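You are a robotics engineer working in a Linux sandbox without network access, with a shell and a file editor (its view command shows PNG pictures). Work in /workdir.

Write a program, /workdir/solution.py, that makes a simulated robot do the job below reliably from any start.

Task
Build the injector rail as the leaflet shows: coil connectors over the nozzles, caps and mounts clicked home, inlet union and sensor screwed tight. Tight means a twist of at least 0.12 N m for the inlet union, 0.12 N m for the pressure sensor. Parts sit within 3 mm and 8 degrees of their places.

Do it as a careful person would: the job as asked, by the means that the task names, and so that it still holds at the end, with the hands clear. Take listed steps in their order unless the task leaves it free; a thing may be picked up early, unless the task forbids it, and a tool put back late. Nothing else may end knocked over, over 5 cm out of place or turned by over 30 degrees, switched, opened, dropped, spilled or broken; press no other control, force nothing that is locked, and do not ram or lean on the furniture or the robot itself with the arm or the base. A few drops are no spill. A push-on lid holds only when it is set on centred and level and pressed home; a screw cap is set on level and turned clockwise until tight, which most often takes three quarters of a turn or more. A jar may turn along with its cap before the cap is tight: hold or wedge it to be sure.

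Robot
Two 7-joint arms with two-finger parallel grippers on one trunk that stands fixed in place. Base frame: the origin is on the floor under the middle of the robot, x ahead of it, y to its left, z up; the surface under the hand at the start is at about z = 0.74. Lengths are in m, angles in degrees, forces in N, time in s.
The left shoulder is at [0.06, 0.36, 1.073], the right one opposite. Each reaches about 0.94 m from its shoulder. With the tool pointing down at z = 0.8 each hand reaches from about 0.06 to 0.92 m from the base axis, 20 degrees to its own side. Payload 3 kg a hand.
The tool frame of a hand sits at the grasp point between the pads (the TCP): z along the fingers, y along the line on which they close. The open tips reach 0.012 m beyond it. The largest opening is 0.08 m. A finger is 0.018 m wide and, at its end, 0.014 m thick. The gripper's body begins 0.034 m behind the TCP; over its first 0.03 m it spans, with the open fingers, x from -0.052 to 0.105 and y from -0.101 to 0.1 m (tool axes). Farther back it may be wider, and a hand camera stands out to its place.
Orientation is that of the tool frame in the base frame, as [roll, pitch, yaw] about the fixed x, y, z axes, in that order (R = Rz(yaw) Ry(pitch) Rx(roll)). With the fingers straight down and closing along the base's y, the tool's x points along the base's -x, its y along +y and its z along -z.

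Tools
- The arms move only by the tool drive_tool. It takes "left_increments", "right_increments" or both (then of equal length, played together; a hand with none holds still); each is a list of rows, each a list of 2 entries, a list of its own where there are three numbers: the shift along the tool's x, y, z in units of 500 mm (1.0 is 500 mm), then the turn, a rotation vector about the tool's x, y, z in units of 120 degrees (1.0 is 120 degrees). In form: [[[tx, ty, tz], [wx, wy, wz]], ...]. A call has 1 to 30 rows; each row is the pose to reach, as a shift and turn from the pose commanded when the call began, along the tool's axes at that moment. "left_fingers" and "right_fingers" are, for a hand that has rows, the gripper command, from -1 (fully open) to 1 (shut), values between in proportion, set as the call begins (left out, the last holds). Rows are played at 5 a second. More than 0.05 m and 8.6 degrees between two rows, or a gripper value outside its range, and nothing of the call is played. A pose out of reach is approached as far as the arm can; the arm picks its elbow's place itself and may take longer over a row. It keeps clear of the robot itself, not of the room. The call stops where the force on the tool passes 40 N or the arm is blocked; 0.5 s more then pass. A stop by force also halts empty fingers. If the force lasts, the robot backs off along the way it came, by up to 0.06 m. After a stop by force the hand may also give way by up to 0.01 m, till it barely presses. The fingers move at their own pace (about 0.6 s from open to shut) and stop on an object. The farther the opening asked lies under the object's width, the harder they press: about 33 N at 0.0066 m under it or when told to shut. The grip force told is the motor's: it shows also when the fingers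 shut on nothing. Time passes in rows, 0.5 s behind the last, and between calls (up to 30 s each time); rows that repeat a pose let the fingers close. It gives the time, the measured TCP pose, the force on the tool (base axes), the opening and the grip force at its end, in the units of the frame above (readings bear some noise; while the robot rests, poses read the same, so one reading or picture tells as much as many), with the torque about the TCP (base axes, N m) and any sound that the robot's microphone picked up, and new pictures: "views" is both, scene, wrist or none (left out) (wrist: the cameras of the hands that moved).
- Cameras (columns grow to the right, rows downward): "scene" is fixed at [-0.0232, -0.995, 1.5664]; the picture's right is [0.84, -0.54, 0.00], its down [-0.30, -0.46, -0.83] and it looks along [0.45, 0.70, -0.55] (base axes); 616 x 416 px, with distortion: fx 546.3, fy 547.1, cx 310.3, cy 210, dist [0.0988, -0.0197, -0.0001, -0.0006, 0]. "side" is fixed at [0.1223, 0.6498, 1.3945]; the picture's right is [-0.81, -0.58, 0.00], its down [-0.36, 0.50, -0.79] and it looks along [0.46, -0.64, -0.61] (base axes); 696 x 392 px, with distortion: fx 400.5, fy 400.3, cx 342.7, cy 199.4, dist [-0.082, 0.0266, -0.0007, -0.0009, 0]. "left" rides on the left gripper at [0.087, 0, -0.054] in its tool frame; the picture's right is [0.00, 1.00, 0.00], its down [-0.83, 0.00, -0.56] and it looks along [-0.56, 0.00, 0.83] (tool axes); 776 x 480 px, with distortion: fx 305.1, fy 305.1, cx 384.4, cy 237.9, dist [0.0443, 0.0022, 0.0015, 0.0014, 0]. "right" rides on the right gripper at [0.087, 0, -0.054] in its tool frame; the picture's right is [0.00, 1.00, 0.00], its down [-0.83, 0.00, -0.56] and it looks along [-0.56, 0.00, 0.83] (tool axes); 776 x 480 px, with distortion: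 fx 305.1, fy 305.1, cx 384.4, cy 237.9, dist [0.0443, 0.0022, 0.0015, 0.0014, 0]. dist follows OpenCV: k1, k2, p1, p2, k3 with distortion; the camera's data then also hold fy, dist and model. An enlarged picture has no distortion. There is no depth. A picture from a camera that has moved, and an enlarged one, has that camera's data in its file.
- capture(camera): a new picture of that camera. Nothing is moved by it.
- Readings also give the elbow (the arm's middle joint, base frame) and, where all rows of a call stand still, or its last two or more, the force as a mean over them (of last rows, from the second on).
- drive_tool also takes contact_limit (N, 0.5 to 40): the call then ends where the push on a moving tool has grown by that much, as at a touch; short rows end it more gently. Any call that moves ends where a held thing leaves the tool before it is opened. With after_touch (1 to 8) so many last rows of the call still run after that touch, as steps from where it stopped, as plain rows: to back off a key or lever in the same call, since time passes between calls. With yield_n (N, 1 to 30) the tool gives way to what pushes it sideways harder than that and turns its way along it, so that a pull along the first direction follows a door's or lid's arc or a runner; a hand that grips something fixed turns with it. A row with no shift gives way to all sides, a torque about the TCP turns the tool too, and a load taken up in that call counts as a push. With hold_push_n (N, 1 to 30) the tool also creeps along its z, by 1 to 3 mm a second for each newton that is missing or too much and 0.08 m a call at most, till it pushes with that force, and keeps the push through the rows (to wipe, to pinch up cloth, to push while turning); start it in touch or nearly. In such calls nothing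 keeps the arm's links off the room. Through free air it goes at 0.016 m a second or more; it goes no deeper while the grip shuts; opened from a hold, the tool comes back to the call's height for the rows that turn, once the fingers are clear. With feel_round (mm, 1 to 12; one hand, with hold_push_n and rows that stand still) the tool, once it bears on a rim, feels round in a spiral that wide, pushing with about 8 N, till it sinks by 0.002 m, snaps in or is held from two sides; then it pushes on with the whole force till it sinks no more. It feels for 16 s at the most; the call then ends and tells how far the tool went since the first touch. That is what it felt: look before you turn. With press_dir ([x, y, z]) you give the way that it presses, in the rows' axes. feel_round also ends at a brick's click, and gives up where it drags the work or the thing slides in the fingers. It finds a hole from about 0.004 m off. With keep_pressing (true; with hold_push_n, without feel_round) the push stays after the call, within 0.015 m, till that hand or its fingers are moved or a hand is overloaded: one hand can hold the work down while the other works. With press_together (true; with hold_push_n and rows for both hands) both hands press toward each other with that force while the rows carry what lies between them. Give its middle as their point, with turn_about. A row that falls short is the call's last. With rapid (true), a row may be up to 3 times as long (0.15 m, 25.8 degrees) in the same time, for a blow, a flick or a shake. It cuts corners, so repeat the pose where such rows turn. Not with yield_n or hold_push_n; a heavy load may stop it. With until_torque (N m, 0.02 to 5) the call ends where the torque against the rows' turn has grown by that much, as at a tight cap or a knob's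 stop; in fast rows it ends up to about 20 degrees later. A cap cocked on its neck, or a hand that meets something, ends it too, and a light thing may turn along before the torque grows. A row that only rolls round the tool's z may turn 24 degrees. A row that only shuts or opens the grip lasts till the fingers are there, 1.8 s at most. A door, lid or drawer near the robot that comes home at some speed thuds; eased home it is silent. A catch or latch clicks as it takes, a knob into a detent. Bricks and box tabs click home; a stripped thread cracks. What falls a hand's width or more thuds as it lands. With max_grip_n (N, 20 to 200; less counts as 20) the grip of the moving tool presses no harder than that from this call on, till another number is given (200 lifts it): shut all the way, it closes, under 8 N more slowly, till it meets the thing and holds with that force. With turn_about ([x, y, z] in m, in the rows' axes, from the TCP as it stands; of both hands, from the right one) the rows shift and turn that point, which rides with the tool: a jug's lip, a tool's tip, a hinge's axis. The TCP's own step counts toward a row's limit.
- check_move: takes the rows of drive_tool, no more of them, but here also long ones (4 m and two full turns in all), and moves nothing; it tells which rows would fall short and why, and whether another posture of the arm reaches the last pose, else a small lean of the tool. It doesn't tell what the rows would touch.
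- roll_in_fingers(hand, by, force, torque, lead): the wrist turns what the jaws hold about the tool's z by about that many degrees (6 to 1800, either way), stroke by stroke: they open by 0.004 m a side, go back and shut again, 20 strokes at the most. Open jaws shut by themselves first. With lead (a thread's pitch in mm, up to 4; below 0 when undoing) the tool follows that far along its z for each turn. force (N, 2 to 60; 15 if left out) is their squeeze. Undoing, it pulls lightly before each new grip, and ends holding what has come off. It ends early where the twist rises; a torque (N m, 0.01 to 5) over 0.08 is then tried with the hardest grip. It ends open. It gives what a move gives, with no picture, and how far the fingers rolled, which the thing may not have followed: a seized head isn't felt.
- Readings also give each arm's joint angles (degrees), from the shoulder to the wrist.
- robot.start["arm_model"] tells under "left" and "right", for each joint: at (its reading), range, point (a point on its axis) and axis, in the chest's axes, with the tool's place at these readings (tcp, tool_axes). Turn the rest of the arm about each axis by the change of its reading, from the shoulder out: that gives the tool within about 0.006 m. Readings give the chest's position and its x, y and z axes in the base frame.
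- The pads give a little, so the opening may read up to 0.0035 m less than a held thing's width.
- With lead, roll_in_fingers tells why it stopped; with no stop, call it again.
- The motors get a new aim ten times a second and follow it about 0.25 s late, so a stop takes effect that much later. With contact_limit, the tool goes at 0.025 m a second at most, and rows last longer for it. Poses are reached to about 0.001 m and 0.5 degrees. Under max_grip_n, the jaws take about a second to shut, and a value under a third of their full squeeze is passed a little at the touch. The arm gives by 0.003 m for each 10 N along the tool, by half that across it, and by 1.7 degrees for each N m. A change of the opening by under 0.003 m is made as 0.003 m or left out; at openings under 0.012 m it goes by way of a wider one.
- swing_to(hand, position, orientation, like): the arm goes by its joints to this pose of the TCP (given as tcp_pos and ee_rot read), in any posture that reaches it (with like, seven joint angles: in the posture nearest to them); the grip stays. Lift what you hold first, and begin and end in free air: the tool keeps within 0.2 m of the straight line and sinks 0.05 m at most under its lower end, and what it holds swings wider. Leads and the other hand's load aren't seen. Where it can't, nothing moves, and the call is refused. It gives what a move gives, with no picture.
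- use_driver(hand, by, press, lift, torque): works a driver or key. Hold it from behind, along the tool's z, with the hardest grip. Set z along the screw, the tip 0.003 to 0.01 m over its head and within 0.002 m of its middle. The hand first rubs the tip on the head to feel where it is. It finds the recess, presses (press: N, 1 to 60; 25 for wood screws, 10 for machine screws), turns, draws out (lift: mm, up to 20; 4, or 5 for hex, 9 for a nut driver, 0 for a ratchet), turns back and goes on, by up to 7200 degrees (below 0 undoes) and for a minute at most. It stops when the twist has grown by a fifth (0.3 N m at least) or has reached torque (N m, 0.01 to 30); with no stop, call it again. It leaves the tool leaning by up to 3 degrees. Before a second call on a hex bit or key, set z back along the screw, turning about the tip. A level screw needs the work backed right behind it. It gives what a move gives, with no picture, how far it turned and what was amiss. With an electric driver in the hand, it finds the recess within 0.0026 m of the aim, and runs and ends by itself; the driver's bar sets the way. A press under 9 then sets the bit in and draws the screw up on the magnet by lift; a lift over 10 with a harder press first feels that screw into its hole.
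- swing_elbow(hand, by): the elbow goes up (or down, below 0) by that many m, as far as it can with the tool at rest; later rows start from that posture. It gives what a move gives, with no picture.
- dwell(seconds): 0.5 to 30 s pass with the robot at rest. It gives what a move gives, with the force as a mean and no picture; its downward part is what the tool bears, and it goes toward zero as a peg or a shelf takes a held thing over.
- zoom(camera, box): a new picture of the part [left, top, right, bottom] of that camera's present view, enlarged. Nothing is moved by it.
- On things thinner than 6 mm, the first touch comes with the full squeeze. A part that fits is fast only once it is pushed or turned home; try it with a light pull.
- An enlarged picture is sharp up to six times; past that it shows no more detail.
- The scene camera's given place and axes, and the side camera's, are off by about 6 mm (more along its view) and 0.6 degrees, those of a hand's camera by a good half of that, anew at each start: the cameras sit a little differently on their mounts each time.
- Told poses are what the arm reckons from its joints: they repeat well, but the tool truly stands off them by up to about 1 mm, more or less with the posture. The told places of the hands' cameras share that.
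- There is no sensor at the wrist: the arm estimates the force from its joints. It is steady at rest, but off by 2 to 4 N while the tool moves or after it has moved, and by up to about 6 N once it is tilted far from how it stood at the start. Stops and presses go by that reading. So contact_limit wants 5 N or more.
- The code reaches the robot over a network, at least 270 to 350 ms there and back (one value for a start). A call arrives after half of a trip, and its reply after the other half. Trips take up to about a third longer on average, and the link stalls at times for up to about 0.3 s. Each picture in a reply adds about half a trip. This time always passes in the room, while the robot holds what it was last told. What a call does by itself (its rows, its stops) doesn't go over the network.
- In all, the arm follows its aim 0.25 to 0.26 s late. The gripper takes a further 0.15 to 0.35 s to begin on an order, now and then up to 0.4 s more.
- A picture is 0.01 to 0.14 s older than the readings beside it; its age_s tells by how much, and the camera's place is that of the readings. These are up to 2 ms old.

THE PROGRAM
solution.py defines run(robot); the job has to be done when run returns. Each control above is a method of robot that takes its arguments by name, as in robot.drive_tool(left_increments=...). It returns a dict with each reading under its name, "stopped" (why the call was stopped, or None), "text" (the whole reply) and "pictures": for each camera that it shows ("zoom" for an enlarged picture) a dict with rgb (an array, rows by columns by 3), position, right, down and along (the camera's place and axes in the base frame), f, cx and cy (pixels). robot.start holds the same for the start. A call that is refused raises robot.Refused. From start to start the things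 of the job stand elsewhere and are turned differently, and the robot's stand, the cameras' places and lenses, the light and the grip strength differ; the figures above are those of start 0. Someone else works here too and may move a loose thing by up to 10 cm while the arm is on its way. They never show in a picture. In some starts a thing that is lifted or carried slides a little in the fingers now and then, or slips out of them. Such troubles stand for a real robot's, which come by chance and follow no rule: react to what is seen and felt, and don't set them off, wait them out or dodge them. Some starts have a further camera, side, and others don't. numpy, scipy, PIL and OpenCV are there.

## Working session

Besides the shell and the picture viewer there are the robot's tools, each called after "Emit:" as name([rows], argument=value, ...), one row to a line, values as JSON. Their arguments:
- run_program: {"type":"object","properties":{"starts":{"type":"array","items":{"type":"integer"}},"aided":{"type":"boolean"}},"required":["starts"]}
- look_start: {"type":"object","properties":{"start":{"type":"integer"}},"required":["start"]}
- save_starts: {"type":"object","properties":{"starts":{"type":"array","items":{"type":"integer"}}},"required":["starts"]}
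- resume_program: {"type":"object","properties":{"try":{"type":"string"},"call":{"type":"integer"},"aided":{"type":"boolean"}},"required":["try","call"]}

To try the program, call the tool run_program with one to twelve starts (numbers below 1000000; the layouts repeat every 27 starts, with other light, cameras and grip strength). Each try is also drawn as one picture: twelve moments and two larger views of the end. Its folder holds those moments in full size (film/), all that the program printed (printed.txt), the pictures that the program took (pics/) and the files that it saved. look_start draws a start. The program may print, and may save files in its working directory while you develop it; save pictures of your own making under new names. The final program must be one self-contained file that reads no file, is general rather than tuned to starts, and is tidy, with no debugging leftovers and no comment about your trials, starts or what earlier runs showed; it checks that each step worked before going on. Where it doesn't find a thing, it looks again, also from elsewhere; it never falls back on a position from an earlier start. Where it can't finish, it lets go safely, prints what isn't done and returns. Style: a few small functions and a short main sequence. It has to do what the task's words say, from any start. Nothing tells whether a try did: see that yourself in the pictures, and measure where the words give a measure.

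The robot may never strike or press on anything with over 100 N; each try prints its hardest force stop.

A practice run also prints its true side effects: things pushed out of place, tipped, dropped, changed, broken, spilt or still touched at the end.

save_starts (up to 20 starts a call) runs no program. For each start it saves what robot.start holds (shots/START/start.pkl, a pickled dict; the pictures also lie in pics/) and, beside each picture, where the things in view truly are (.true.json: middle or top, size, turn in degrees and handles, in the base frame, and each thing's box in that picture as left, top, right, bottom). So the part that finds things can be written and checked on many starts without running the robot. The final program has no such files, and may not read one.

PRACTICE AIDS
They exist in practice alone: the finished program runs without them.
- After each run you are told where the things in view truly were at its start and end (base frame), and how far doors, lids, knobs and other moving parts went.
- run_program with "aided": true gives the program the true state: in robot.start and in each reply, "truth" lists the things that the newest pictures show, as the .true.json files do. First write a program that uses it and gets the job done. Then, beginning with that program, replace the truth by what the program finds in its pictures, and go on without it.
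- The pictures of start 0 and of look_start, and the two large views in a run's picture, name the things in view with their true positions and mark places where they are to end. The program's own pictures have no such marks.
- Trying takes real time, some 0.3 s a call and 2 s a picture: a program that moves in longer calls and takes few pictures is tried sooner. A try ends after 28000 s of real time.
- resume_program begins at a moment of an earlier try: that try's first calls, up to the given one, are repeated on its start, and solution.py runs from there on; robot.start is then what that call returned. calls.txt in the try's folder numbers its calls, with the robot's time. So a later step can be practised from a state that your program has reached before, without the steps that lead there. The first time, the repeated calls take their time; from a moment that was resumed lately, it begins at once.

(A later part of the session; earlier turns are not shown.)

```bash
cd /workdir/dev; cat src/e_bench.py src/f_plan.py
```

```text
# ---------------------------------------------------------------- what is where

class Table:
    """A map of the table top: where it ends, and where tall things stand along its far side."""

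    CELL = 2
    xs, ys = np.arange(150, 1000, CELL), np.arange(-800, 900, CELL)
    grid = np.dstack([*np.meshgrid(xs, ys, indexing="ij"), np.full((len(xs), len(ys)), TABLE)])

    def __init__(self):
        self.votes = np.zeros(self.grid.shape[:2])
        self.near, self.right, self.left = 330, -480, 480
        self.far = np.full(len(self.ys), 700)

    def flatten(self, view, image):
        """A picture's values laid onto the map."""
        pixels = np.float32(view.project(self.grid))
        return cv2.remap(np.float32(image), pixels[..., 0], pixels[..., 1], cv2.INTER_LINEAR)

    def learn(self, view, things):
        """Adds a view to the map. Where known things lie, there is table too."""
        smooth = view.tensor[..., 0] + view.tensor[..., 2] < 150
        votes = np.where((view.colours["wood"] > 0.5) & smooth, 1, -1) * view.clear()
        self.votes += self.flatten(view, votes) * unit(view.eye - self.grid)[..., 2] ** 6
        covered = np.zeros(self.votes.shape, np.uint8)
        for thing in things:
            cells = ((thing.cloud - self.grid[0, 0]) / self.CELL)[:, 1::-1].astype(np.int32)
            cv2.fillConvexPoly(covered, cv2.convexHull(cells), 1)
        other = (self.votes <= 0) & ~ndimage.maximum_filter(covered > 0, 25)
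        beside = self.ys[other[(350 < self.xs) & (self.xs < 750)].mean(0) > 0.85]
        self.right = beside[beside < -380].max(initial=self.ys[0])
        self.left = beside[beside > 480].min(initial=self.ys[-1])
        before = self.xs[other[:, abs(self.ys) < 400].mean(1) > 0.85]
        self.near = before[before < 330].max(initial=self.xs[0])
        tall = ndimage.grey_opening(other, (5, 50)) & (self.xs > 700)[:, None]
        tall[-1] = True
        self.far = ndimage.grey_opening(self.xs[tall.argmax(0)], 50)

    def room(self, points):
        """How far points are from a wall that may rise beside the table, or from the leaning stands."""
        x, y, z = np.moveaxis(points, -1, 0)
        far = np.interp(y.clip(self.right + 30, self.left - 30), self.ys, self.far)
        lean = np.interp(z - TABLE, (0, 60, 150, 220, 280, 400), (10, 25, 25, 10, 10, 130))
        return np.minimum.reduce([y - min(self.right, -480) + 10, self.left + 10 - y, far + lean - x])

    def holds(self, points, margin):
        x, y, _ = np.moveaxis(points, -1, 0)
        return np.minimum.reduce([self.room(points) - 10, x - self.near, y - self.right]) > margin


class Bench:
    """The arms and all that is known of the table."""

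    def __init__(self, robot):
        self.arms = left, right = Arm(robot, "left", 1), Arm(robot, "right", -1)
        left.other, right.other = right, left
        self.errand = left, left.park    # which arm was last sent where
        self.table = Table()
        self.loose = []
        self.seats = [Seat(kind, spot) for kind in LEAFLET for spot in kind.spots]

    def all(self, kind):
        return [thing for thing in self.loose if thing.kind is kind]

    @property
    def rail(self):
        if not self.all(RAIL):
            raise Setback("the rail is not where it was")
        return self.all(RAIL)[0]

    def seated(self, seat):
        return Thing(seat.kind, self.rail.at @ pose((*seat.spot, seat.kind.home)))

    def things(self, but=None):
        fitted = [self.seated(seat) for seat in self.seats
                  if seat.filled and seat is not but and self.all(RAIL)]
        return [thing for thing in self.loose if thing is not but] + fitted

    def missing(self):
        """The sorts of thing of which not all are accounted for."""
        known = [thing.kind for thing in self.loose + [arm.held for arm in self.arms if arm.held]
                 + [seat for seat in self.seats if seat.filled]]
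        return [kind for kind in (RAIL, *LEAFLET) if known.count(kind) < max(len(kind.spots), 1)]

    def cloud(self, point, but=None):
        """Points on all things near a point."""
        points = np.vstack([np.zeros((0, 3))] + [thing.cloud for thing in self.things(but)])
        return points[norm((points - point)[:, :2], axis=1) < 170]

    def look(self, arm, point=None, radius=0, but=None):
        """A view that knows which things may hide others in it."""
        view = arm.look(point, radius)
        held = [arm.load] if arm.held else []
        view.screens += [(thing.kind.shape, thing.at) for thing in self.things(but) + held
                         if view.shows(thing.cloud[::20]).any()]
        return view


def peaks(image, least, spacing):
    """The places of a map's highest values. The caller may blank more of it meanwhile."""
    while image.max() > least:
        point = Table.grid[np.unravel_index(image.argmax(), image.shape)]
        image[norm(Table.grid - point, axis=2) < spacing] = 0
        yield point


def standing_out(view, thing):
    """The share of bare table just outside a thing's outline; -1 if the thing is largely hidden."""
    distance = cv2.distanceTransform(1 - view.silhouette(thing.kind.shape, thing.at), cv2.DIST_L2, 3)
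    halo = abs(distance / view.scale(thing.middle) - 3) < 2
    return view.bare[halo].mean() if view.shows(thing.cloud).mean() > 0.65 else -1


def identify(view, point, kinds=LEAFLET, reach=20, level=TABLE):
    """The part that a view shows near a point, or None."""
    offsets = view.project(point) - np.moveaxis(np.indices(view.size), 0, -1)
    near = norm(offsets, axis=2).T < reach * view.scale(point)
    best, found = 0, None
    for kind in kinds:
        if kind.colour and view.colours[kind.colour][near].sum() < 40 * view.scale(point) ** 2:
            continue
        for rest in kind.rests:
            slack = (2, 2, 0.8, 4, 4, 6) if kind.sides and 0 < rest[0] < 180 else (2, 2, 0.7, 0.4, 0.4, 6)
            score, at = fit(view, kind.shape, resting(kind, rest, point, level), reach, slack)
            rating = score + 0.3 * standing_out(view, Thing(kind, at)) + 0.02 * (rest == kind.rests[0])
            if rating > max(best, 0.68 if kind.colour else 0.78):
                best, found = rating, Thing(kind, at, rating)
    return found


def presence(view, rail, seated):
    """How much better a view shows a part in its seat than the edges of the rail that it would hide."""
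    shape, at = seated.kind.shape, seated.at
    _, offsets, strengths, _ = edge_peaks(view, RAIL.shape, rail.at, 1.5)
    met = (strengths * (abs(offsets) < 0.45)).max(1, initial=0)
    hidden = shape.hides(apply(inv(at), view.outline(RAIL.shape, rail.at)[0]), apply(inv(at), view.eye), 0.6)
    view.screens.append((RAIL.shape, rail.at))
    score = max(polish(view, shape, at @ pose(turn=turn * Z), (0.2, 0.2, 0.3, 0.1, 0.1, 4))[0]
                for turn in range(0, 360 // (seated.kind.sides or 360), 15))
    return score - met[hidden].sum() / max(hidden.sum(), 1)


def find_large(bench, arm, view):
    """Looks for the rail and the plate, as far as their places are not known."""
    for kind, least in (PLATE, 0.64), (RAIL, 0.52):
        if bench.all(kind):
            continue
        wood, clear = view.colours["wood"], view.clear()
        filled = ndimage.uniform_filter(bench.table.flatten(view, (1 - wood) * clear), 35)
        bare = ndimage.uniform_filter(bench.table.flatten(view, wood * clear), 130)
        fits = [fit(view, kind.shape, resting(kind, (0, 0), point), 70, FLAT)
                for point in itertools.islice(peaks((filled > 0.8) * (filled + bare), 1.2, 70), 6)]
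        score, at = max(fits, key=first, default=(0, None))
        if score > least and standing_out(view, Thing(kind, at)) > 0.4:
            bench.loose.append(Thing(kind, at))
            view.screens += [(thing.kind.shape, thing.at) for thing in bench.things()
                             if norm(thing.middle - place(at)) < 120]


def forget_moved(bench, view):
    """Forgets things where the view shows bare table."""
    for thing in list(bench.loose):
        points = apply(thing.at, thing.kind.shape.face(apply(inv(thing.at), view.eye), 300)[0])
        seen = view.shows(points + 3 * unit(view.eye - points))
        if seen.mean() > 0.5 and norm(thing.middle - view.eye) < 420:
            columns, rows = view.project(points[seen]).astype(int).T
            if view.colours["wood"][rows, columns].mean() > (0.6 if thing.kind.spots else 0.2):
                bench.loose.remove(thing)
                view.screens = [screen for screen in view.screens if screen[1] is not thing.at]


def find_parts(bench, arm, view):
    """Takes a closer look at whatever lies on the table unexplained."""
    table = bench.table
    steep = unit(view.eye - table.grid)[..., 2] > 0.6
    odd = ndimage.gaussian_filter(table.flatten(view, view.odd()) * steep * table.holds(table.grid, 6), 2)
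    for spot in itertools.islice(peaks(odd, 0.4, 20), 25):
        point = view.onto(view.project(spot), (TABLE + 12) * Z)
        found = identify(bench.look(arm, point, 45), point)
        if found:
            rivals = [thing for thing in bench.loose if thing.kind.spots and norm(thing.middle - found.middle) < 14]
            bench.loose = [thing for thing in bench.loose if thing not in rivals]
            bench.loose.append(max([found, *rivals], key=lambda thing: thing.score))
            covered = table.flatten(view, view.silhouette(found.kind.shape, found.at))
            odd[ndimage.maximum_filter(covered, 9) > 0] = 0


def scan(bench, arm, mapping=False):
    """Brings all that this arm's camera shows up to date."""
    view = bench.look(arm)
    forget_moved(bench, view)
    find_large(bench, arm, view)
    if mapping:
        bench.table.learn(view, bench.all(RAIL) + bench.all(PLATE))
    find_parts(bench, arm, view)



# ---------------------------------------------------------------- planning

SPARE = 10              # how much wider than a part the fingers open
PITCHES = (0, 12, -12, 25, -25, -45)


def gap(points, tool, opening):
    """The least distance from the hand to any of the points."""
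    local = apply(inv(tool), points)
    local, boxes = local[local[:, 2] < TIP + 15, None], hand_boxes(opening)
    return norm(local - local.clip(boxes[..., 0], boxes[..., 1]), axis=2).min(initial=15)


def leeway(bench, arm, joints):
    """How far an arm in this posture is from the wall and the stands, and how high above the table."""
    centres, radii = arm.chain.balls(joints)
    return (bench.table.room(centres) - radii).min(), (centres[:, 2] - radii).min() - TABLE


def can_take(bench, arm, tool):
    """Whether an arm can safely have its tool in this pose while the other one is parked."""
    apart = norm((place(tool) - place(arm.other.park))[:2]) > 260
    joints = arm.chain.solve(tool) if apart else None
    return joints is not None and np.greater(leeway(bench, arm, joints), (0, 0.8)).all()


def ranked(bench, arm, tools, but=None):
    """Of (tool pose, opening) pairs, those that an arm can come down to, with their costs; easiest first."""
    rated = []
    for tool, opening in tools:
        failures = [near(raised(tool), goal, 8, 10) for goal in arm.failed if near(raised(tool), goal, 15)]
        if arm.chain.stance(tool)[1] < 725 and sum(failures) < 2:
            room = min(gap(bench.cloud(place(tool), but), tool, opening),
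                       bench.table.room(apply(tool, hand_corners(round(opening)))).min())
            if room > 1.5:
                cost = arm.chain.strain(tool) + 15 / room + norm(rotvec(inv(arm.tool) @ tool)) / 300
                rated.append((cost + len(failures) + sum(failures), tool, opening))
    for cost, tool, opening in sorted(rated, key=first):
        if can_take(bench, arm, tool) and can_take(bench, arm, raised(tool)):
            yield cost, tool, opening


def routes(bench, arm, goal):
    """Ways by which an arm can swing to a goal above all parts, as lists of (tool pose, joint angles)."""
    hub = np.array([480, 200 * arm.side, TABLE + 260])
    for detour in (None, upright, lambda end: raised(end, CRUISE + 60), lambda end: moved(end, (-80, 0, 30)),
                   lambda end: moved(end, hub - place(end)), lambda end: moved(upright(end), hub - place(end)),
                   lambda end: down(hub)):
        stops = [detour(arm.tool), detour(goal), goal] if detour else [goal]
        postures = [arm.chain.solve(tool) for tool in stops]
        if all(joints is not None for joints in postures):
            way = [leeway(bench, arm, joints)
                   for leg in itertools.pairwise([arm.joints, *postures]) for joints in np.linspace(*leg, 16)]
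            if (way > np.min([way[0], way[-1], (10, 115)], axis=0) - (5, 15)).all():
                yield list(zip(stops, postures))


def span(thing, tool=np.eye(4)):
    """From where to where a thing reaches along the line on which the fingers close."""
    x, y, z = apply(inv(tool), thing.cloud).T
    y = y[(abs(x) < 9) & (abs(z) < TIP)]
    return (y.min(), y.max()) if len(y) else (0, 0)


def grasp(thing, point, yaw, pitch):
    """A tool pose that has a thing midway between the fingers, and the opening to come with."""
    tool = down(point, yaw, pitch)
    tips = apply(tool, hand_corners(0)[:8])[:, 2].min()
    tool = moved(tool, max(0, thing.cloud[:, 2].min() + 2 - tips, TABLE + 1.5 - tips) * Z)
    ends = span(thing, tool)
    return tool @ pose(np.mean(ends) * Y), np.ptp(ends) + SPARE


def grasps(thing, skews=(0,)):
    """All ways to take a part: from above if it stands, by its flanks or its ends if it lies."""
    kind = thing.kind
    if thing.lies:
        along, across = axis(thing.at), np.cross(axis(thing.at), Z)
        holds = [(thing.middle + shift * way, bearing(way) + turn)
                 for way in (along, across) for turn in (0, 180) for shift in (0, -5, 5)]
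    else:
        point = thing.middle + (kind.top - kind.shape.length / 2) * Z
        holds = [(point, bearing(axis(thing.at, 0)) + turn) for turn in range(0, 360, 90 if kind is COIL else 15)]
    return [grasp(thing, point, yaw + skew, pitch) for pitch in PITCHES for skew in skews for point, yaw in holds]


def as_held(thing, tool):
    """A thing in the tool frame, once the closing fingers have squared and centred it."""
    skew = (bearing(axis(tool, 1)) - bearing(axis(thing.at, 2 * thing.lies)) + 45) % 90 - 45
    on_table = thing.middle[2] < TABLE + 30 and (thing.lies or thing.kind is COIL)
    held = Thing(thing.kind, inv(moved(tool, turn=-skew * on_table * Z)) @ thing.at)
    return Thing(held.kind, pose(-np.mean(span(held)) * Y) @ held.at)


def seat_pose(bench, arm, seat, held):
    """(cost, tool pose, opening) for putting a part that is held like this into its seat, or None."""
    seated, opening = bench.seated(seat), np.ptp(span(held)) + SPARE
    cramped = seat.kind.joint == "screw" and bench.table.room(seated.middle + 60 * Z) < 122
    if cramped or angle(axis(held.at), -Z) > 32:
        return None
    tools = [seated.at @ pose(seat.kind.drop * Z, turn * Z) @ inv(held.at)
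             for turn in range(0, 360, 360 if seat.kind is COIL else 15)]
    if seat.kind.joint == "screw":    # the wrist needs room for half a turn
        tools = [tool for tool in tools if abs(arm.chain.stance(tool @ pose(turn=90 * Z))[2] + 45) < 25]
    return next(ranked(bench, arm, [(tool, opening) for tool in tools], but=seat), None)


def from_above(kind, yaw=0):
    """A part in the tool frame, held by its top."""
    return Thing(kind, inv(down(kind.shape.middle * Y + kind.top * Z, yaw)))


def seat_visits(bench, seat):
    """(cost, arm, tool pose, opening) for the ways in which a hand can come straight down to a seat."""
    for arm in bench.arms:
        for yaw in (0, 180) if seat.kind is COIL else (0,):
            if planned := seat_pose(bench, arm, seat, from_above(seat.kind, yaw)):
                yield planned[0], arm, *planned[1:]


def direct_picks(bench, thing, seat):
    """(cost, arm, tool pose, opening) of picks from which a part can go on to its seat."""
    kind = thing.kind
    for arm in bench.arms:
        if thing.tilt < 30:
            for cost, tool, opening in ranked(bench, arm, grasps(thing), but=thing):
                if onward := seat_pose(bench, arm, seat, as_held(thing, tool)):
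                    yield cost + onward[0], arm, tool, opening
                    break
        elif thing.lies and kind.flank:
            by_foot = grasp(thing, apply(thing.at, kind.flank * Z), bearing(axis(thing.at)), 0)
            for cost, tool, opening in ranked(bench, arm, [by_foot], but=thing):
                if onward := seat_pose(bench, arm.other, seat, from_above(kind)):
                    yield cost + onward[0], arm, tool, opening


def best_lean(held):
    """(cost, pitch) at which to set a held part down: upright if it will stay so, else on its side."""
    steady = 3 if held.kind.flank else 25
    tilts = {pitch: angle(axis(down(0 * Z, 0, pitch) @ held.at), Z) for pitch in range(-46, 27)}
    return min(((tilt if tilt < steady else 60 + abs(tilt - 90)) / 5 + abs(pitch) / 50, pitch)
               for pitch, tilt in tilts.items())


def aside_picks(bench, thing, skews=(0,)):
    """(cost, arm, tool pose, opening) of picks from which a part can be set down elsewhere."""
    for arm in bench.arms:
        for cost, tool, opening in ranked(bench, arm, grasps(thing, skews), but=thing):
            yield cost + best_lean(as_held(thing, tool))[0], arm, tool, opening


def best_pick(things, picks):
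    """The easiest pick of any of the things as (thing, arm, tool pose, opening), or None."""
    options = [(cost - 0.7 * (not arm.parked), thing, arm, *rest)
               for thing in things for cost, arm, *rest in picks(thing)]
    return min(options, key=first)[1:] if options else None


def any_pick(bench, parts):
    """A pick to lay one of the parts out better, else to clear away what is beside them."""
    beside = [thing for thing in bench.loose
              if thing.kind.spots and any(norm(thing.middle - part.middle) < 70 for part in parts)]
    pick = (best_pick(parts, lambda thing: aside_picks(bench, thing))
            or best_pick(parts, lambda thing: aside_picks(bench, thing, skews=(-28, -14, 14, 28)))
            or best_pick(beside, lambda thing: aside_picks(bench, thing)))
    if not pick:
        raise Setback("the next part cannot be picked up")
    return pick


def next_pick(bench, seat):
    parts = bench.all(seat.kind)
    return best_pick(parts, lambda thing: direct_picks(bench, thing, seat)) or any_pick(bench, parts)


def free_spots(bench, keep_off=()):
    """Bare places within reach of both arms; roomy and central ones first."""
    spots = box(range(390, 700, 20), range(-240, 241, 20), [TABLE])
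    points = np.vstack([thing.cloud[::5] for thing in (*bench.things(), *keep_off)] + [0 * Z])
    room = norm((spots[:, None] - points)[..., :2], axis=2).min(1)
    order = np.argsort(norm(spots - (480, 0, TABLE), axis=1) - 3 * np.minimum(room, 80))
    return spots[order][(bench.table.holds(spots, 60) & (room > 35))[order]]


def rest_poses(bench, arm, keep_off=()):
    """Tool poses at which an arm can set down what it holds."""
    pitch = best_lean(arm.held)[1]
    opening = np.ptp(span(arm.held)) + SPARE
    lowest = apply(down(0 * Z, 0, pitch), np.vstack([arm.held.cloud, hand_corners(0) + 1.5 * Z]))[:, 2].min()
    for spot in free_spots(bench, keep_off)[:40:2]:
        tools = [(down(spot - lowest * Z, yaw, pitch), opening) for yaw in range(0, 360, 45)]
        for _, tool, _ in ranked(bench, arm, tools):
            yield tool


def workable(bench, at):
    """Whether the seats that are left could all be reached if the rail stood like that."""
    planned = copy(bench)
    planned.loose = [Thing(RAIL, at)]
    for index, seat in enumerate(bench.seats):
        planned.seats = [Seat(earlier.kind, earlier.spot, filled=True) for earlier in bench.seats[:index]]
        if not seat.checked and not any(seat_visits(planned, seat)):
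            return False
    return True


def swept(rail, goal):
    return [Thing(RAIL, moved(rail.at, share * (place(goal) - place(rail.at)), share * rotvec(goal @ inv(rail.at))))
            for share in np.linspace(0.25, 1, 4)]


def in_the_way(bench, goal):
    """The things that the rail would meet on its way to a pose."""
    points = np.vstack([rail.cloud[::3] for rail in swept(bench.rail, goal)])
    return [thing for thing in bench.loose if thing is not bench.rail
            and norm((points[:, None] - thing.cloud[::5])[..., :2], axis=2).min() < 9]


def rail_holds(bench):
    """(cost, arm, tool pose, opening) for taking the rail by its block or by an end; easiest first."""
    rail = bench.rail
    tools = [grasp(rail, apply(rail.at, (x, -11.5, z)), bearing(axis(rail.at, 0)) + turn, pitch)
             for x, z in ((0, 32), (-34, 32), (34, 32), (-96, 19), (96, 19))
             for turn in (0, 180) for pitch in PITCHES]
    return sorted(((cost, arm, *hold) for arm in bench.arms for cost, *hold in ranked(bench, arm, tools)), key=first)


def rail_slide(bench):
    """The least move of the rail that brings all seats well within reach, as (goal, arm, tool pose, opening).

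    None if there is no need for one, or no way.
    """
    rail = bench.rail
    if workable(bench, moved(rail.at, 10 * X)) or not (holds := rail_holds(bench)):
        return None
    moves = box((0, -15, -30, -45, -70, -100, 40), (0, -20, 20, -60, 60), (0, -12, 12, -25, 25))
    for x, y, turn in sorted(moves, key=norm)[1:]:
        goal = moved(rail.at, (x, y, 0), turn * Z)
        if workable(bench, moved(goal, 15 * X)) and all(thing.kind.spots for thing in in_the_way(bench, goal)):
            for _, arm, tool, opening in holds:
                if can_take(bench, arm, goal @ inv(rail.at) @ tool):
                    return goal, arm, tool, opening
    return None
```

```bash
cd /workdir/dev; cat src/g_steps.py src/z_dev.py; cat build.sh lb.py vv.py ed.py lg mkres.py
```

```text
# ---------------------------------------------------------------- moving about

def rise(arm):
    """Goes straight up. After a press, part of the first stroke only takes the push off."""
    for _ in range(3):
        if arm.tool[2, 3] > CRUISE - 5:
            return
        arm.drive(raised(arm.tool), step=20, settle=1)
    raise Setback(f"the {arm.name} hand cannot rise")


def lower(arm, goal, **options):
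    """Lowers the tool, slowly over the last stretch. Tells why it stopped, if it did."""
    return (arm.drive(moved(goal, 12 * Z), step=5, settle=0, contact_limit=8, **options)
            or arm.drive(goal, step=2, settle=1, contact_limit=8))


def travel(bench, arm, goal):
    rise(arm)
    if near(arm.tool, goal, 6, 6):
        return
    for route in routes(bench, arm, goal):
        with suppress(Refusal):
            for tool, joints in route:
                if not near(arm.tool, tool, 6, 6):
                    arm.swing(tool, joints)
            return
    raise Setback(f"the {arm.name} arm has no safe way to go")


def go_over(bench, arm, tool):
    """Parks the other arm and brings this one above a tool pose."""
    bench.errand = arm, raised(tool)
    travel(bench, arm.other, arm.other.park)
    travel(bench, arm, raised(tool))


def calibrate(bench, arm):
    for x in (400, 440, 480):
        go_over(bench, arm, down((x, 250 * arm.side, TABLE + 160), 0, -30))
        if arm.calibrate():
            return


def scan_from(bench, x, y, yaw=0, mapping=False):
    """Scans the table from above a place, if an arm can safely get there."""
    y = np.clip(y, bench.table.right + 130, bench.table.left - 130)
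    arm, tool = bench.arms[int(y < 0)], down((x, y, TABLE + 230), yaw)
    if can_take(bench, arm, tool):
        with suppress(Setback):
            go_over(bench, arm, tool)
            scan(bench, arm, mapping)


def survey(bench):
    for arm in bench.arms:
        calibrate(bench, arm)
        for x, y in (420, 90), (640, 90), (640, 320), (420, 320), (420, 550), (640, 550):
            if bench.table.holds(np.array([x, (y - 80) * arm.side, TABLE]), 0):
                scan_from(bench, x, y * arm.side, mapping=True)


def look_round(bench, kind):
    """Looks from where the hand is, then from all sides. Tells whether the rail and all such parts are found."""
    def found():
        return not {RAIL, kind} & set(bench.missing())

    arm = min(bench.arms, key=lambda arm: (arm.parked, not arm.held))
    point = place(arm.tool)
    go_over(bench, arm, arm.tool)
    scan(bench, arm)
    sights = box((420, 570, 720), np.arange(bench.table.right + 150, bench.table.left, 190), [TABLE])
    for yaw, sight in itertools.product((0, 90, -90), sorted(sights, key=lambda sight: norm(sight - point))):
        if not found():
            scan_from(bench, *sight[:2], yaw)
    return found()


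# ---------------------------------------------------------------- handling parts

def close_on(arm, thing):
    """Shuts the fingers on a thing and checks by their opening that they have it."""
    held = as_held(thing, arm.tool)
    widths = np.ptp(span(held)), np.ptp(span(thing, arm.tool))
    arm.grip(0)
    if not max(min(widths) - 6, 3) < arm.opening < max(widths) + 3:
        arm.grip(max(widths) + SPARE)
        raise Setback(f"the {arm.name} hand did not get hold of the {thing.kind.name}")
    arm.held = held


def take(arm, thing, tool, opening):
    if stopped := lower(arm, tool, opening=opening):
        raise Setback(f"the {arm.name} hand met something beside the {thing.kind.name}: {stopped}")
    close_on(arm, thing)


def let_go(arm):
    if arm.held:
        arm.grip(np.ptp(span(arm.held)) + SPARE)
    rise(arm)


def pick(bench, thing, arm, tool, opening):
    """Picks a part up, unless a last look shows that it lies otherwise than planned for."""
    go_over(bench, arm, tool)
    level = thing.cloud[:, 2].min()
    found = identify(bench.look(arm, thing.middle, 45, but=thing), thing.middle, [thing.kind],
                     level=level if level > TABLE + 6 else TABLE)
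    if not found:
        bench.loose.remove(thing)
        raise Setback(f"the {thing.kind.name} is not where it was")
    shift, turn = found.middle - thing.middle, rotvec(found.at @ inv(thing.at))[2]
    changed = norm(shift) > 5 or abs(turn) > 10 or angle(axis(found.at), axis(thing.at)) > 15
    thing.at = found.at
    if not changed:
        take(arm, thing, moved(tool, shift * (1, 1, 0), turn * Z), opening)
        bench.loose.remove(thing)
        rise(arm)


def bare_place(bench, arm, suits=None, keep_off=()):
    """A tool pose at which to set the held part down, if possible such that it suits what comes next."""
    tools = rest_poses(bench, arm, keep_off)
    tools = list(itertools.islice(tools, 40 if suits else 1))
    if not tools:
        raise Setback(f"there is no room for the {arm.held.kind.name}")
    return next((tool for tool in tools if suits and suits(Thing(arm.held.kind, tool @ arm.held.at))), tools[0])


def check_grip(bench, arm):
    """Tells whether the held part sits as before. If not, it is taken over bare table to be measured."""
    at = arm.sight_held()
    steady = arm.held.distance(at) < 2.5
    if not steady:
        go_over(bench, arm, bare_place(bench, arm))
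        at = arm.sight_held()
    arm.held.at = at
    return steady


def set_down(bench, arm, **wishes):
    tool = bare_place(bench, arm, **wishes)
    go_over(bench, arm, tool)
    lower(arm, moved(tool, -1 * Z))
    bench.loose.append(arm.load)
    let_go(arm)


def taking_height(held):
    """How far up a part held across the other hand has to grip to clear the holding fingers."""
    return max(held.kind.top, apply(inv(held.at), box((-9, 9), [0], (-6, TIP)))[:, 2].max() + TIP + 0.6)


def can_hand_over(bench, giver, seat):
    held = giver.held
    return (held.kind.flank and angle(axis(held.at), -X) < 25 and taking_height(held) < held.kind.top + 4.5
            and seat_pose(bench, giver.other, seat, from_above(held.kind)))


def hand_over(bench, giver, seat):
    """Passes a part held across by its foot to the other hand, which takes it by its top."""
    def taking(part):
        return down(apply(part.at, taking_height(giver.held) * Z), bearing(-axis(part.at)), part.tilt)

    taker, kind = giver.other, seat.kind
    point = max(box((420, 480, 540, 600), [0], [CRUISE + 25]),
                key=lambda point: min(norm((bench.rail.cloud - point)[:, :2], axis=1).min(), 80))
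    meeting = down(point, -90 * giver.side, 45)
    go_over(bench, giver, meeting)
    check_grip(bench, giver)
    if not can_hand_over(bench, giver, seat):
        return
    go_over(bench, giver, meeting)
    part = giver.load
    travel(bench, taker, taking(part) @ pose(-90 * Z))
    try:
        taker.reach(taking(part) @ pose(-28 * Z), step=20, opening=36)
        view = taker.look(part.middle, 32)
        view.screens.append((finger_shape(round(giver.opening)), giver.tool))
        score, part.at = fit(view, kind.shape, [part.at], 6, (2, 2, 2, 1, 1, 1), unit(part.middle - view.eye))
        if score < 0.42 or taker.drive(taking(part), step=4, settle=1, contact_limit=6):
            raise Setback(f"the {kind.name} could not be taken over")
        close_on(taker, part)
    finally:
        empty = giver if taker.held else taker
        empty.grip(36)
        empty.drive(empty.tool @ pose(-60 * Z), step=20, settle=0)


def sight_rail(bench, arm, point, radius):
    """Measures the rail anew, round a point on it."""
    rail = bench.rail
    view = bench.look(arm, apply(rail.at, point), radius, but=rail)
    guesses = [pose(place(rail.at) * (1, 1, 0) + TABLE * Z, (bearing(axis(rail.at, 0)) + turn) * Z)
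               for turn in (0, -3, 3, -6, 6)]
    score, rail.at = fit(view, RAIL.shape, guesses, 45 if radius > 70 else 12, FLAT)
    if score < 0.45:
        bench.loose.remove(rail)
    if not near(bench.rail.at, guesses[0], 15):
        raise Setback("the rail has moved")


def draw_rail_near(bench, goal, arm, tool, opening):
    """Takes the next step to bring all seats within reach: clears the rail's way, or slides it."""
    rail = bench.rail
    if blocking := in_the_way(bench, goal):
        thing, arm, tool, opening = any_pick(bench, blocking)
        pick(bench, thing, arm, tool, opening)
        if arm.held:
            set_down(bench, arm, keep_off=swept(rail, goal))
        return
    hold = inv(rail.at) @ tool
    go_over(bench, arm, tool)
    sight_rail(bench, arm, place(hold), 110)
    take(arm, rail, rail.at @ hold, opening)
    try:
        arm.drive(goal @ hold, step=3, contact_limit=20)
        rail.at = arm.tool @ inv(hold)
    finally:
        let_go(arm)
    sight_rail(bench, arm, place(hold), 110)


# ---------------------------------------------------------------- fitting parts

def aim(bench, arm, seat, height):
    """The tool pose that has the held part in line with its seat, its foot at that height."""
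    heading = 0 if seat.kind is COIL else bearing(axis(inv(bench.rail.at) @ arm.load.at, 0))
    return bench.rail.at @ pose((*seat.spot, height), heading * Z) @ inv(arm.held.at)


def foot_height(bench, arm):
    return place(inv(bench.rail.at) @ arm.load.at)[2]


def go_over_seat(bench, arm, seat):
    if not (planned := seat_pose(bench, arm, seat, arm.held)):
        raise Setback(f"the {seat.kind.name} cannot be put in as it is held")
    go_over(bench, arm, planned[1])


def come_to_seat(bench, arm, seat):
    go_over_seat(bench, arm, seat)
    sight_rail(bench, arm, seat.mouth, 110)
    go_over_seat(bench, arm, seat)
    arm.reach(aim(bench, arm, seat, seat.kind.mouth + 11), step=5, contact_limit=8)


def line_up(bench, arm, seat):
    """Brings the held part just above its seat, measuring the grip and the rail on the way."""
    come_to_seat(bench, arm, seat)
    if not check_grip(bench, arm):
        come_to_seat(bench, arm, seat)
    sight_rail(bench, arm, seat.mouth, 60)
    arm.reach(aim(bench, arm, seat, seat.kind.mouth + 8))


def slide_in(bench, arm, seat):
    """Lowers the held part into its seat, feeling for the way in if it lands on the rim."""
    kind, threaded = seat.kind, seat.kind.joint == "screw"
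    depth = kind.home + kind.drop - 2
    arm.drive(aim(bench, arm, seat, depth), step=2, contact_limit=8)
    if foot_height(bench, arm) > kind.mouth - (1.5 if threaded else 3):
        arm.feel_round()
        height = foot_height(bench, arm)
        if height > kind.mouth + (1.5 if threaded else -2):    # a thread catches at once
            raise Setback(f"the {kind.name} did not go into its seat")
        if kind.joint == "loose" and height > depth + 3:
            arm.drive(moved(arm.tool, (depth - height) * Z), step=2, contact_limit=8)


def tighten(bench, arm, seat):
    """Gives a screwed-in part its last twist by its broad body, with the fingers across the rail."""
    sight_rail(bench, arm, seat.mouth, 80)
    seated = bench.seated(seat)
    tools = [(seated.at @ down(22 * Z, yaw), 36) for yaw in (30, 210)]
    for _, tool, opening in ranked(bench, arm, tools, but=seat):
        go_over(bench, arm, tool)
        take(arm, seated, tool, opening)
        try:
            return arm.twist() or arm.twist()
        finally:
            let_go(arm)
    return False


def press_top(arm, seat, tool):
    """Presses a part home with the tip of a finger. The tool pose is one that would hold it."""
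    home = moved(tool, (seat.kind.shape.length - seat.kind.top + TIP) * Z) @ pose(5 * Y)
    arm.clicked = False
    arm.drive(moved(home, 5 * Z), step=5, opening=0, contact_limit=8)
    return arm.press(home) or arm.clicked


def fasten(bench, arm, seat):
    """Clicks or screws home the part that the hand holds in its seat, and lets go of it."""
    joint = seat.kind.joint
    screwing = joint == "screw" and norm(arm.held.middle[:2]) < 1.8 and angle(axis(arm.held.at), -Z) < 5
    try:
        if joint == "click":
            arm.press(moved(arm.tool, (seat.kind.home - foot_height(bench, arm)) * Z))
            seat.fastened = arm.clicked
        elif screwing:
            arm.run_down()
    finally:
        let_go(arm)
    if screwing:
        seat.fastened = tighten(bench, arm, seat)


def insert(bench, arm, seat):
    go_over_seat(bench, arm, seat)
    check_grip(bench, arm)
    try:
        line_up(bench, arm, seat)
        arm.clicked = False
        slide_in(bench, arm, seat)
        fasten(bench, arm, seat)
    finally:
        seat.filled = not arm.held


def inspect(bench, seat):
    """Looks whether a part sits in its seat as it should, and takes hold of it again if it is not fast."""
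    kind = seat.kind
    if not (visit := best_pick([seat], lambda seat: seat_visits(bench, seat))):
        raise Setback(f"the seat of the {kind.name} is out of reach")
    _, arm, tool, opening = visit
    hold = inv(bench.rail.at) @ tool
    go_over(bench, arm, tool)
    sight_rail(bench, arm, seat.mouth, 80)
    seated = bench.seated(seat)
    view = bench.look(arm, apply(bench.rail.at, seat.mouth), 80, but=seat)
    view.screens = [screen for screen in view.screens if screen[0] is not RAIL.shape]
    seat.filled = presence(view, bench.rail, seated) > 0.08 or seat.fastened
    if not seat.filled:
        raise Setback(f"the {kind.name} is not in its seat")
    if kind is COIL:
        guesses = [seated.at @ pose(turn=turn * Z) for turn in range(0, 360, 10)]
        at = fit(view, kind.shape, guesses, 1, (0.3, 0.3, 1, 0.5, 0.5, 6))[1]
        if not near(at, seated.at, 3, 5):
            seat.filled = False
            bench.loose.append(Thing(kind, at))
            raise Setback("the coil sits askew")
    seat.checked = seat.fastened or kind.joint == "loose"
    if kind.joint == "click" and not seat.fastened:
        seat.fastened = press_top(arm, seat, bench.rail.at @ hold)
    elif kind.joint == "screw" and not seat.fastened:
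        take(arm, seated, bench.rail.at @ hold, opening)
        fasten(bench, arm, seat)


def advance(bench, seat):
    """Takes the next step toward a finished seat."""
    arm = next((arm for arm in bench.arms if arm.held), None)
    if arm and (seat.filled or arm.held.kind is not seat.kind):
        set_down(bench, arm)
    elif arm and seat_pose(bench, arm, seat, arm.held):
        insert(bench, arm, seat)
    elif arm and can_hand_over(bench, arm, seat):
        hand_over(bench, arm, seat)
    elif arm:
        set_down(bench, arm, suits=lambda thing: any(direct_picks(bench, thing, seat)))
    elif seat.filled:
        inspect(bench, seat)
    elif slide := rail_slide(bench):
        draw_rail_near(bench, *slide)
    else:
        pick(bench, *next_pick(bench, seat))


def complete(bench, seat):
    """Works on a seat until it is checked; after a setback, looks round and goes on from what is seen."""
    upset, setbacks = seat.kind in bench.missing(), 0
    for _ in range(40):
        try:
            if upset and not look_round(bench, seat.kind):
                break
            advance(bench, seat)
            upset = False
        except Setback as setback:
            print(f"Setback: {setback}.")
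            arm, goal = bench.errand
            arm.failed.append(goal)
            upset, setbacks = True, setbacks + 1
        if seat.checked or setbacks > 10:
            break
    for arm in bench.arms:
        arm.failed.clear()
    if not seat.checked:
        raise Setback(f"the {seat.kind.name} could not be fitted")


def stand_clear(bench):
    for arm in bench.arms:
        with suppress(Setback):
            if arm.held:
                set_down(bench, arm)
        with suppress(Setback):
            go_over(bench, arm, arm.park)


def run(robot):
    bench = Bench(robot)
    try:
        survey(bench)
        for seat in bench.seats:
            complete(bench, seat)
        print("The rail is built.")
    except Setback as setback:
        print(f"Stopped: {setback}. Not done:", ", ".join(seat.kind.name for seat in bench.seats if not seat.checked))
    stand_clear(bench)

# ================================================================ DEV LOGGING
import time, pickle, sys as _sys, functools
np.set_printoptions(precision=1,suppress=True,linewidth=200)
_G=globals(); _S=dict(n=0,v=0,t0=time.time(),clock=0,truth=None,d=0)
_F=open('log.txt','w'); _print=print
def _log(*a): _print(f"[{_S['n']} {_S['clock']:.0f}s]"+' '*_S['d'],*a,flush=True,file=_F)
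def print(*a):
    _log('PRINT',*a)
    _print(f"[{_S['n']}]",*a)
def _d(x):
    if isinstance(x,Thing): return f"{x.kind.name}@{x.middle-TABLE*Z} t{x.tilt:.0f} h{bearing(axis(x.at,0)):.0f}"
    if isinstance(x,(Arm,Kind)): return x.name
    if isinstance(x,Seat): return f"{x.kind.name}{x.spot}"
    if isinstance(x,np.ndarray) and x.shape==(4,4): return f"{place(x)-TABLE*Z} y{wrap(bearing(axis(x,1))-90):.0f} p{np.degrees(np.arcsin(-x[2,0])):.0f}"
    if isinstance(x,(float,np.floating)): return f"{x:.2f}"
    if isinstance(x,Bench) or callable(x): return ''
    return str(x)
def _trace(name):
    f=_G[name]
    def g(*a,**k):
        _log(name.upper(),*[_d(x) for x in a]); _S['d']+=1
        try: return f(*a,**k)
        finally: _S['d']-=1
    _G[name]=g
for _n in 'pick hand_over set_down insert inspect look_round fasten tighten press_top draw_rail_near bare_place'.split():
    if _n in _G: _trace(_n)
class _Robot:
    def __init__(s,r): s.r=r; s.start=r.start; s.Refused=r.Refused
    def __getattr__(s,n):
        def g(**k):
            _S['n']+=1
            try: o=getattr(s.r,n)(**k)
            except s.Refused as e: _S['n']-=1; _log('  REFUSED',n,e,{a:np.array(b) for a,b in k.items() if 'incr' not in a}); raise
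            _S['clock']=o.get('clock',_S['clock'])
            if o.get('truth'): _S['truth']=o['truth']
            if n not in('zoom','capture'):
                x=[l for l in o['text'].split('\n') if l and not l.startswith(('left_','right_','chest','clock','truth','left joints','right joints')) and 'stops so far' not in l]
                h=k.get('hand') or ('left' if 'left_increments' in k else 'right')
                if x or 'hold_push_n' in k or k.get(h+'_fingers')==1: _log('  <',n,h,np.array(o[h+'_tcp_pos'])*1000-TABLE*Z,'F',o[h+'_contact_force'],'op',round(o[h+'_opening']*1000,1),o[h+'_finger_force'],*([np.round(o[h+'_joint angles'])] if n[0]=='r' else []),[l.replace('the force on the tool changed by as much as was asked; the commanded pose now lies on the row\'s line, as far along as the tool got','touch') for l in x])
            return o
        return g
_KN={id(k.shape):k for k in (RAIL,PLATE,*LEAFLET)}
def _snap(view,items,tag):
    im=np.clip(view.rgb,0,255).astype(np.uint8)
    pickle.dump(dict(jpg=cv2.imencode('.jpg',im,[1,95])[1],focal=view.focal,centre=view.centre,camera=view.camera,items=[(k.name,at) for k,at in items],
        screens=[(_KN[id(s)].name if id(s) in _KN else round(-2*s.pieces[0][:,1].max()),at) for s,at in view.screens],truth=_S['truth']),open(f"v{_S['n']:04d}_{tag}.pkl",'wb'))
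_fit=fit
def fit(view,shape,guesses,*a):
    s,at=_fit(view,shape,guesses,*a); who=_sys._getframe(1).f_code.co_name
    if who not in('identify','find_large'):
        _log('  fit',who,f'{s:.2f}',apply(at,shape.middle)-apply(guesses[0],shape.middle),rotvec(at@inv(guesses[0]))); _snap(view,[(_KN[id(shape)],at),(_KN[id(shape)],guesses[0])],who)
    _S.setdefault('fits',[]).append((round(float(s),2),_KN[id(shape)].name))
    return s,at
_fh=fit_held
def fit_held(view,held):
    s,at=_fh(view,held); _log('  fit check_grip',f'{s:.2f}',Thing(held.kind,at).middle-held.middle,rotvec(at@inv(held.at))); _snap(view,[(held.kind,at),(held.kind,held.at)],'check_grip'); return s,at
_identify=identify
def identify(view,point,*a,**k):
    _S['fits']=[]; t=_identify(view,point,*a,**k); _log('  identify',point-TABLE*Z,'->',_d(t),t and round(t.score,2),sorted(_S['fits'])[::-1][:2]); _snap(view,[(t.kind,t.at)] if t else [],'id'); return t
_fp=find_parts
def find_parts(bench,arm,view): _snap(view,[],'scan'); _fp(bench,arm,view)
_scan=scan
def scan(bench,arm,*a,**k):
    _log('SCAN',arm.name,_d(arm.tool)); _scan(bench,arm,*a,**k); t=bench.table
    _log('  missing',[k.name for k in bench.missing()],'large',[_d(x) for x in bench.loose if not x.kind.spots],'table',t.near,t.right,t.left,t.far[(t.ys>t.right+30)&(t.ys<t.left-30)][::50])
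_pres=presence
def presence(view,rail,seated):
    _snap(view,[(seated.kind,seated.at),(RAIL,rail.at)],'presence'); p=_pres(view,rail,seated); _log('  presence',seated.kind.name,f'{p:.2f}'); return p
_foot=foot_height
def foot_height(bench,arm):
    h=_foot(bench,arm); _log('  depth',round(arm.held.kind.mouth-h,1),'xy',place(inv(bench.rail.at)@arm.load.at)[:2]); return h
def _dump(bench,f):
    pickle.dump(dict(table={k:v for k,v in bench.table.__dict__.items() if k!='votes' or f=='survey.pkl'},poses=[(a.tool,a.joints,a.opening,a.failed) for a in bench.arms],loose=[(t.kind.name,t.at) for t in bench.loose],arms=[(a.mount,a.gains,a.held and (a.held.kind.name,a.held.at)) for a in bench.arms],seats=[(s.filled,s.fastened,s.checked) for s in bench.seats]),open(f,'wb'))
_survey=survey
class _Stop(Exception): pass
def survey(bench):
    _S['bench']=bench; _survey(bench); _dump(bench,'survey.pkl'); _log('SURVEYED',len(bench.loose),'missing',[k.name for k in bench.missing()],f"real {time.time()-_S['t0']:.0f}")
    if _G.get('SURVEY_ONLY'): raise _Stop
_adv=advance
def advance(bench,seat): _dump(bench,f"b{_S['n']:04d}.pkl"); _adv(bench,seat)
_run=run
def run(robot):
    try: _run(_Robot(robot))
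    except _Stop: pass
    print('END',f"real {time.time()-_S['t0']:.0f} cpu {time.process_time():.0f}")
#!/bin/bash
# build.sh            -> dev/sol.py only
# build.sh dev [code] -> solution.py with logging (+ extra code line)
# build.sh final      -> clean solution.py
cd /workdir/dev; cat src/[a-y]_*.py > sol.py
if [ "$1" = dev ]; then cat sol.py src/z_dev.py > ../solution.py; echo "$2" >> ../solution.py; fi
if [ "$1" = final ]; then cp sol.py ../solution.py; fi
from vv import *
from common import start,truth
import types,re,time
def loadbench(f):
    s=int(re.search(r'start(\d+)',f).group(1))%27
    b=Bench(types.SimpleNamespace(start=start(s))); d=pickle.load(open(f,'rb'))
    b.table.__dict__.update(d['table']); b.loose=[Thing(KN[k],at) for k,at in d['loose']]
    for i,a in enumerate(b.arms):
        a.tool=a.park; a.joints=a.chain.solve(a.park)
        if 'poses' in d: a.tool,a.joints,a.opening,a.failed=d['poses'][i]
        if 'arms' in d and len(d['arms'][i])>2 and d['arms'][i][2]: a.held=Thing(KN[d['arms'][i][2][0]],d['arms'][i][2][1])
    for s,x in zip(b.seats,d.get('seats',[])): s.filled,s.fastened,s.checked=x
    return b
def D(x):
    if isinstance(x,Thing): return f"{x.kind.name}@{(x.middle-TABLE*Z).round()} t{x.tilt:.0f} h{bearing(axis(x.at,0)):.0f}"
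    if isinstance(x,Arm): return x.name
    if isinstance(x,np.ndarray) and x.shape==(4,4): return f"{(place(x)-TABLE*Z).round()} y{wrap(bearing(axis(x,1))-90):.0f} p{np.degrees(np.arcsin(-x[2,0])):.0f}"
    if isinstance(x,(tuple,list)): return ' '.join(D(y) for y in x)
    if isinstance(x,float): return f'{x:.1f}'
    return str(x)
if __name__=='__main__':
  for f in sys.argv[1:]:
    b=loadbench(f); print(f,D(b.rail)); t=time.time(); s=rail_slide(b); print(' slide',s and (place(s[0])-place(b.rail.at),rotvec(s[0]@inv(b.rail.at))[2],D(s[1:]),D(in_the_way(b,s[0]))),round(time.time()-t,1))
    for t in b.loose:
        if t.kind.spots:
            n=[bool(any(direct_picks(b,t,s))) for s in b.seats if s.kind is t.kind]
            if not all(n): print('  ',D(t),n,'aside',D(next(aside_picks(b,t),None)),'| skew',D(next(aside_picks(b,t,(-28,-14,14,28)),None)))
"vv.py cols width files... : show saved views with fitted outlines"
import sys,pickle,glob
from sol import *
from common import show
np.set_printoptions(precision=2,suppress=True,linewidth=170)
KN={k.name:k for k in (RAIL,PLATE,*LEAFLET)}
def lv(f):
    d=pickle.load(open(f,'rb')); v=View(np.float32(cv2.imdecode(d['jpg'],1)),d['focal'],d['centre'],d['camera'])
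    v.screens=[(KN[s].shape if s in KN else finger_shape(s),at) for s,at in d['screens']]
    v.items=[Thing(KN[k],at) for k,at in d['items']]; v.truth=d['truth']; v.name=f
    return v
def u8(v): return np.clip(v.rgb,0,255).astype(np.uint8)
def draw(v,t,im=None,col=(0,255,0)):
    im=u8(v) if im is None else im
    for u in v.outline(t.kind.shape,t.at)[1]: cv2.circle(im,tuple((u*16).round().astype(int)),18,col,-1,cv2.LINE_AA,4)
    return im
def label(im,s): cv2.putText(im,s,(5,28),0,0.9,(255,255,0),2); return im
if __name__=='__main__':
    ims=[]
    for f in sys.argv[3:]:
        v=lv(f); ims.append(label(draw(v,v.items[0]) if v.items else u8(v),f.split('start')[-1][:-4]))
    show(ims,int(sys.argv[1]),int(sys.argv[2]))
def sub(f,a,b):
    import glob
    f=glob.glob(f'/workdir/dev/src/{f}_*.py')[0]
    s=open(f).read(); assert s.count(a)==1,(f,a,s.count(a)); open(f,'w').write(s.replace(a,b,1))
def func(f,name,new):
    "replace a top-level function or a method"
    import glob,re
    f=glob.glob(f'/workdir/dev/src/{f}_*.py')[0]; L=open(f).read().split('\n')
    I=[i for i,l in enumerate(L) if re.match(rf'\s*(def|class) {name}\b',l)]; assert len(I)==1,(name,I); i=I[0]
    ind=len(L[i])-len(L[i].lstrip()); j=i+1
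    while j<len(L) and (not L[j].strip() or len(L[j])-len(L[j].lstrip())>ind): j+=1
    if new:
        while not L[j-1].strip(): j-=1
    L[i:j]=new.strip('\n').split('\n') if new else []; open(f,'w').write('\n'.join(L))
#!/bin/bash
# lg run from to [grep -v pattern]
awk -v a=$2 -v b=$3 '{n=substr($1,2)+0} n>=a&&n<=b' /workdir/runs/$1/log.txt | grep -v -E "${4:-zzzz}" | tr -s ' ' | cut -c1-230
"mkres.py bNNNN.pkl  : prints code that restores the bench (for resume_program)"
import sys,pickle,base64,zlib
d=pickle.load(open(sys.argv[1],'rb')); d['table'].pop('votes',None)
print(f'''
def _restore(bench):
    import base64,zlib
    d=pickle.loads(zlib.decompress(base64.b64decode({base64.b64encode(zlib.compress(pickle.dumps(d)))!r})))
    KN={{k.name:k for k in (RAIL,PLATE,*LEAFLET)}}
    bench.table.__dict__.update(d['table']); bench.loose=[Thing(KN[k],at) for k,at in d['loose']]
    for a,(m,g,h) in zip(bench.arms,d['arms']): a.mount,a.gains,a.held=m,g,h and Thing(KN[h[0]],h[1])
    for s,x in zip(bench.seats,d['seats']): s.filled,s.fastened,s.checked=x
survey=_restore
_run2=run
def run(robot):
    robot.start.setdefault('pictures',{{}})
    for h in ('left','right'):
        if h not in robot.start['pictures']: robot.start['pictures'][h]=robot.capture(camera=h)['pictures'][h]
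    if 'arm_model' not in robot.start: print('no arm model')
    _run2(robot)
''')
```

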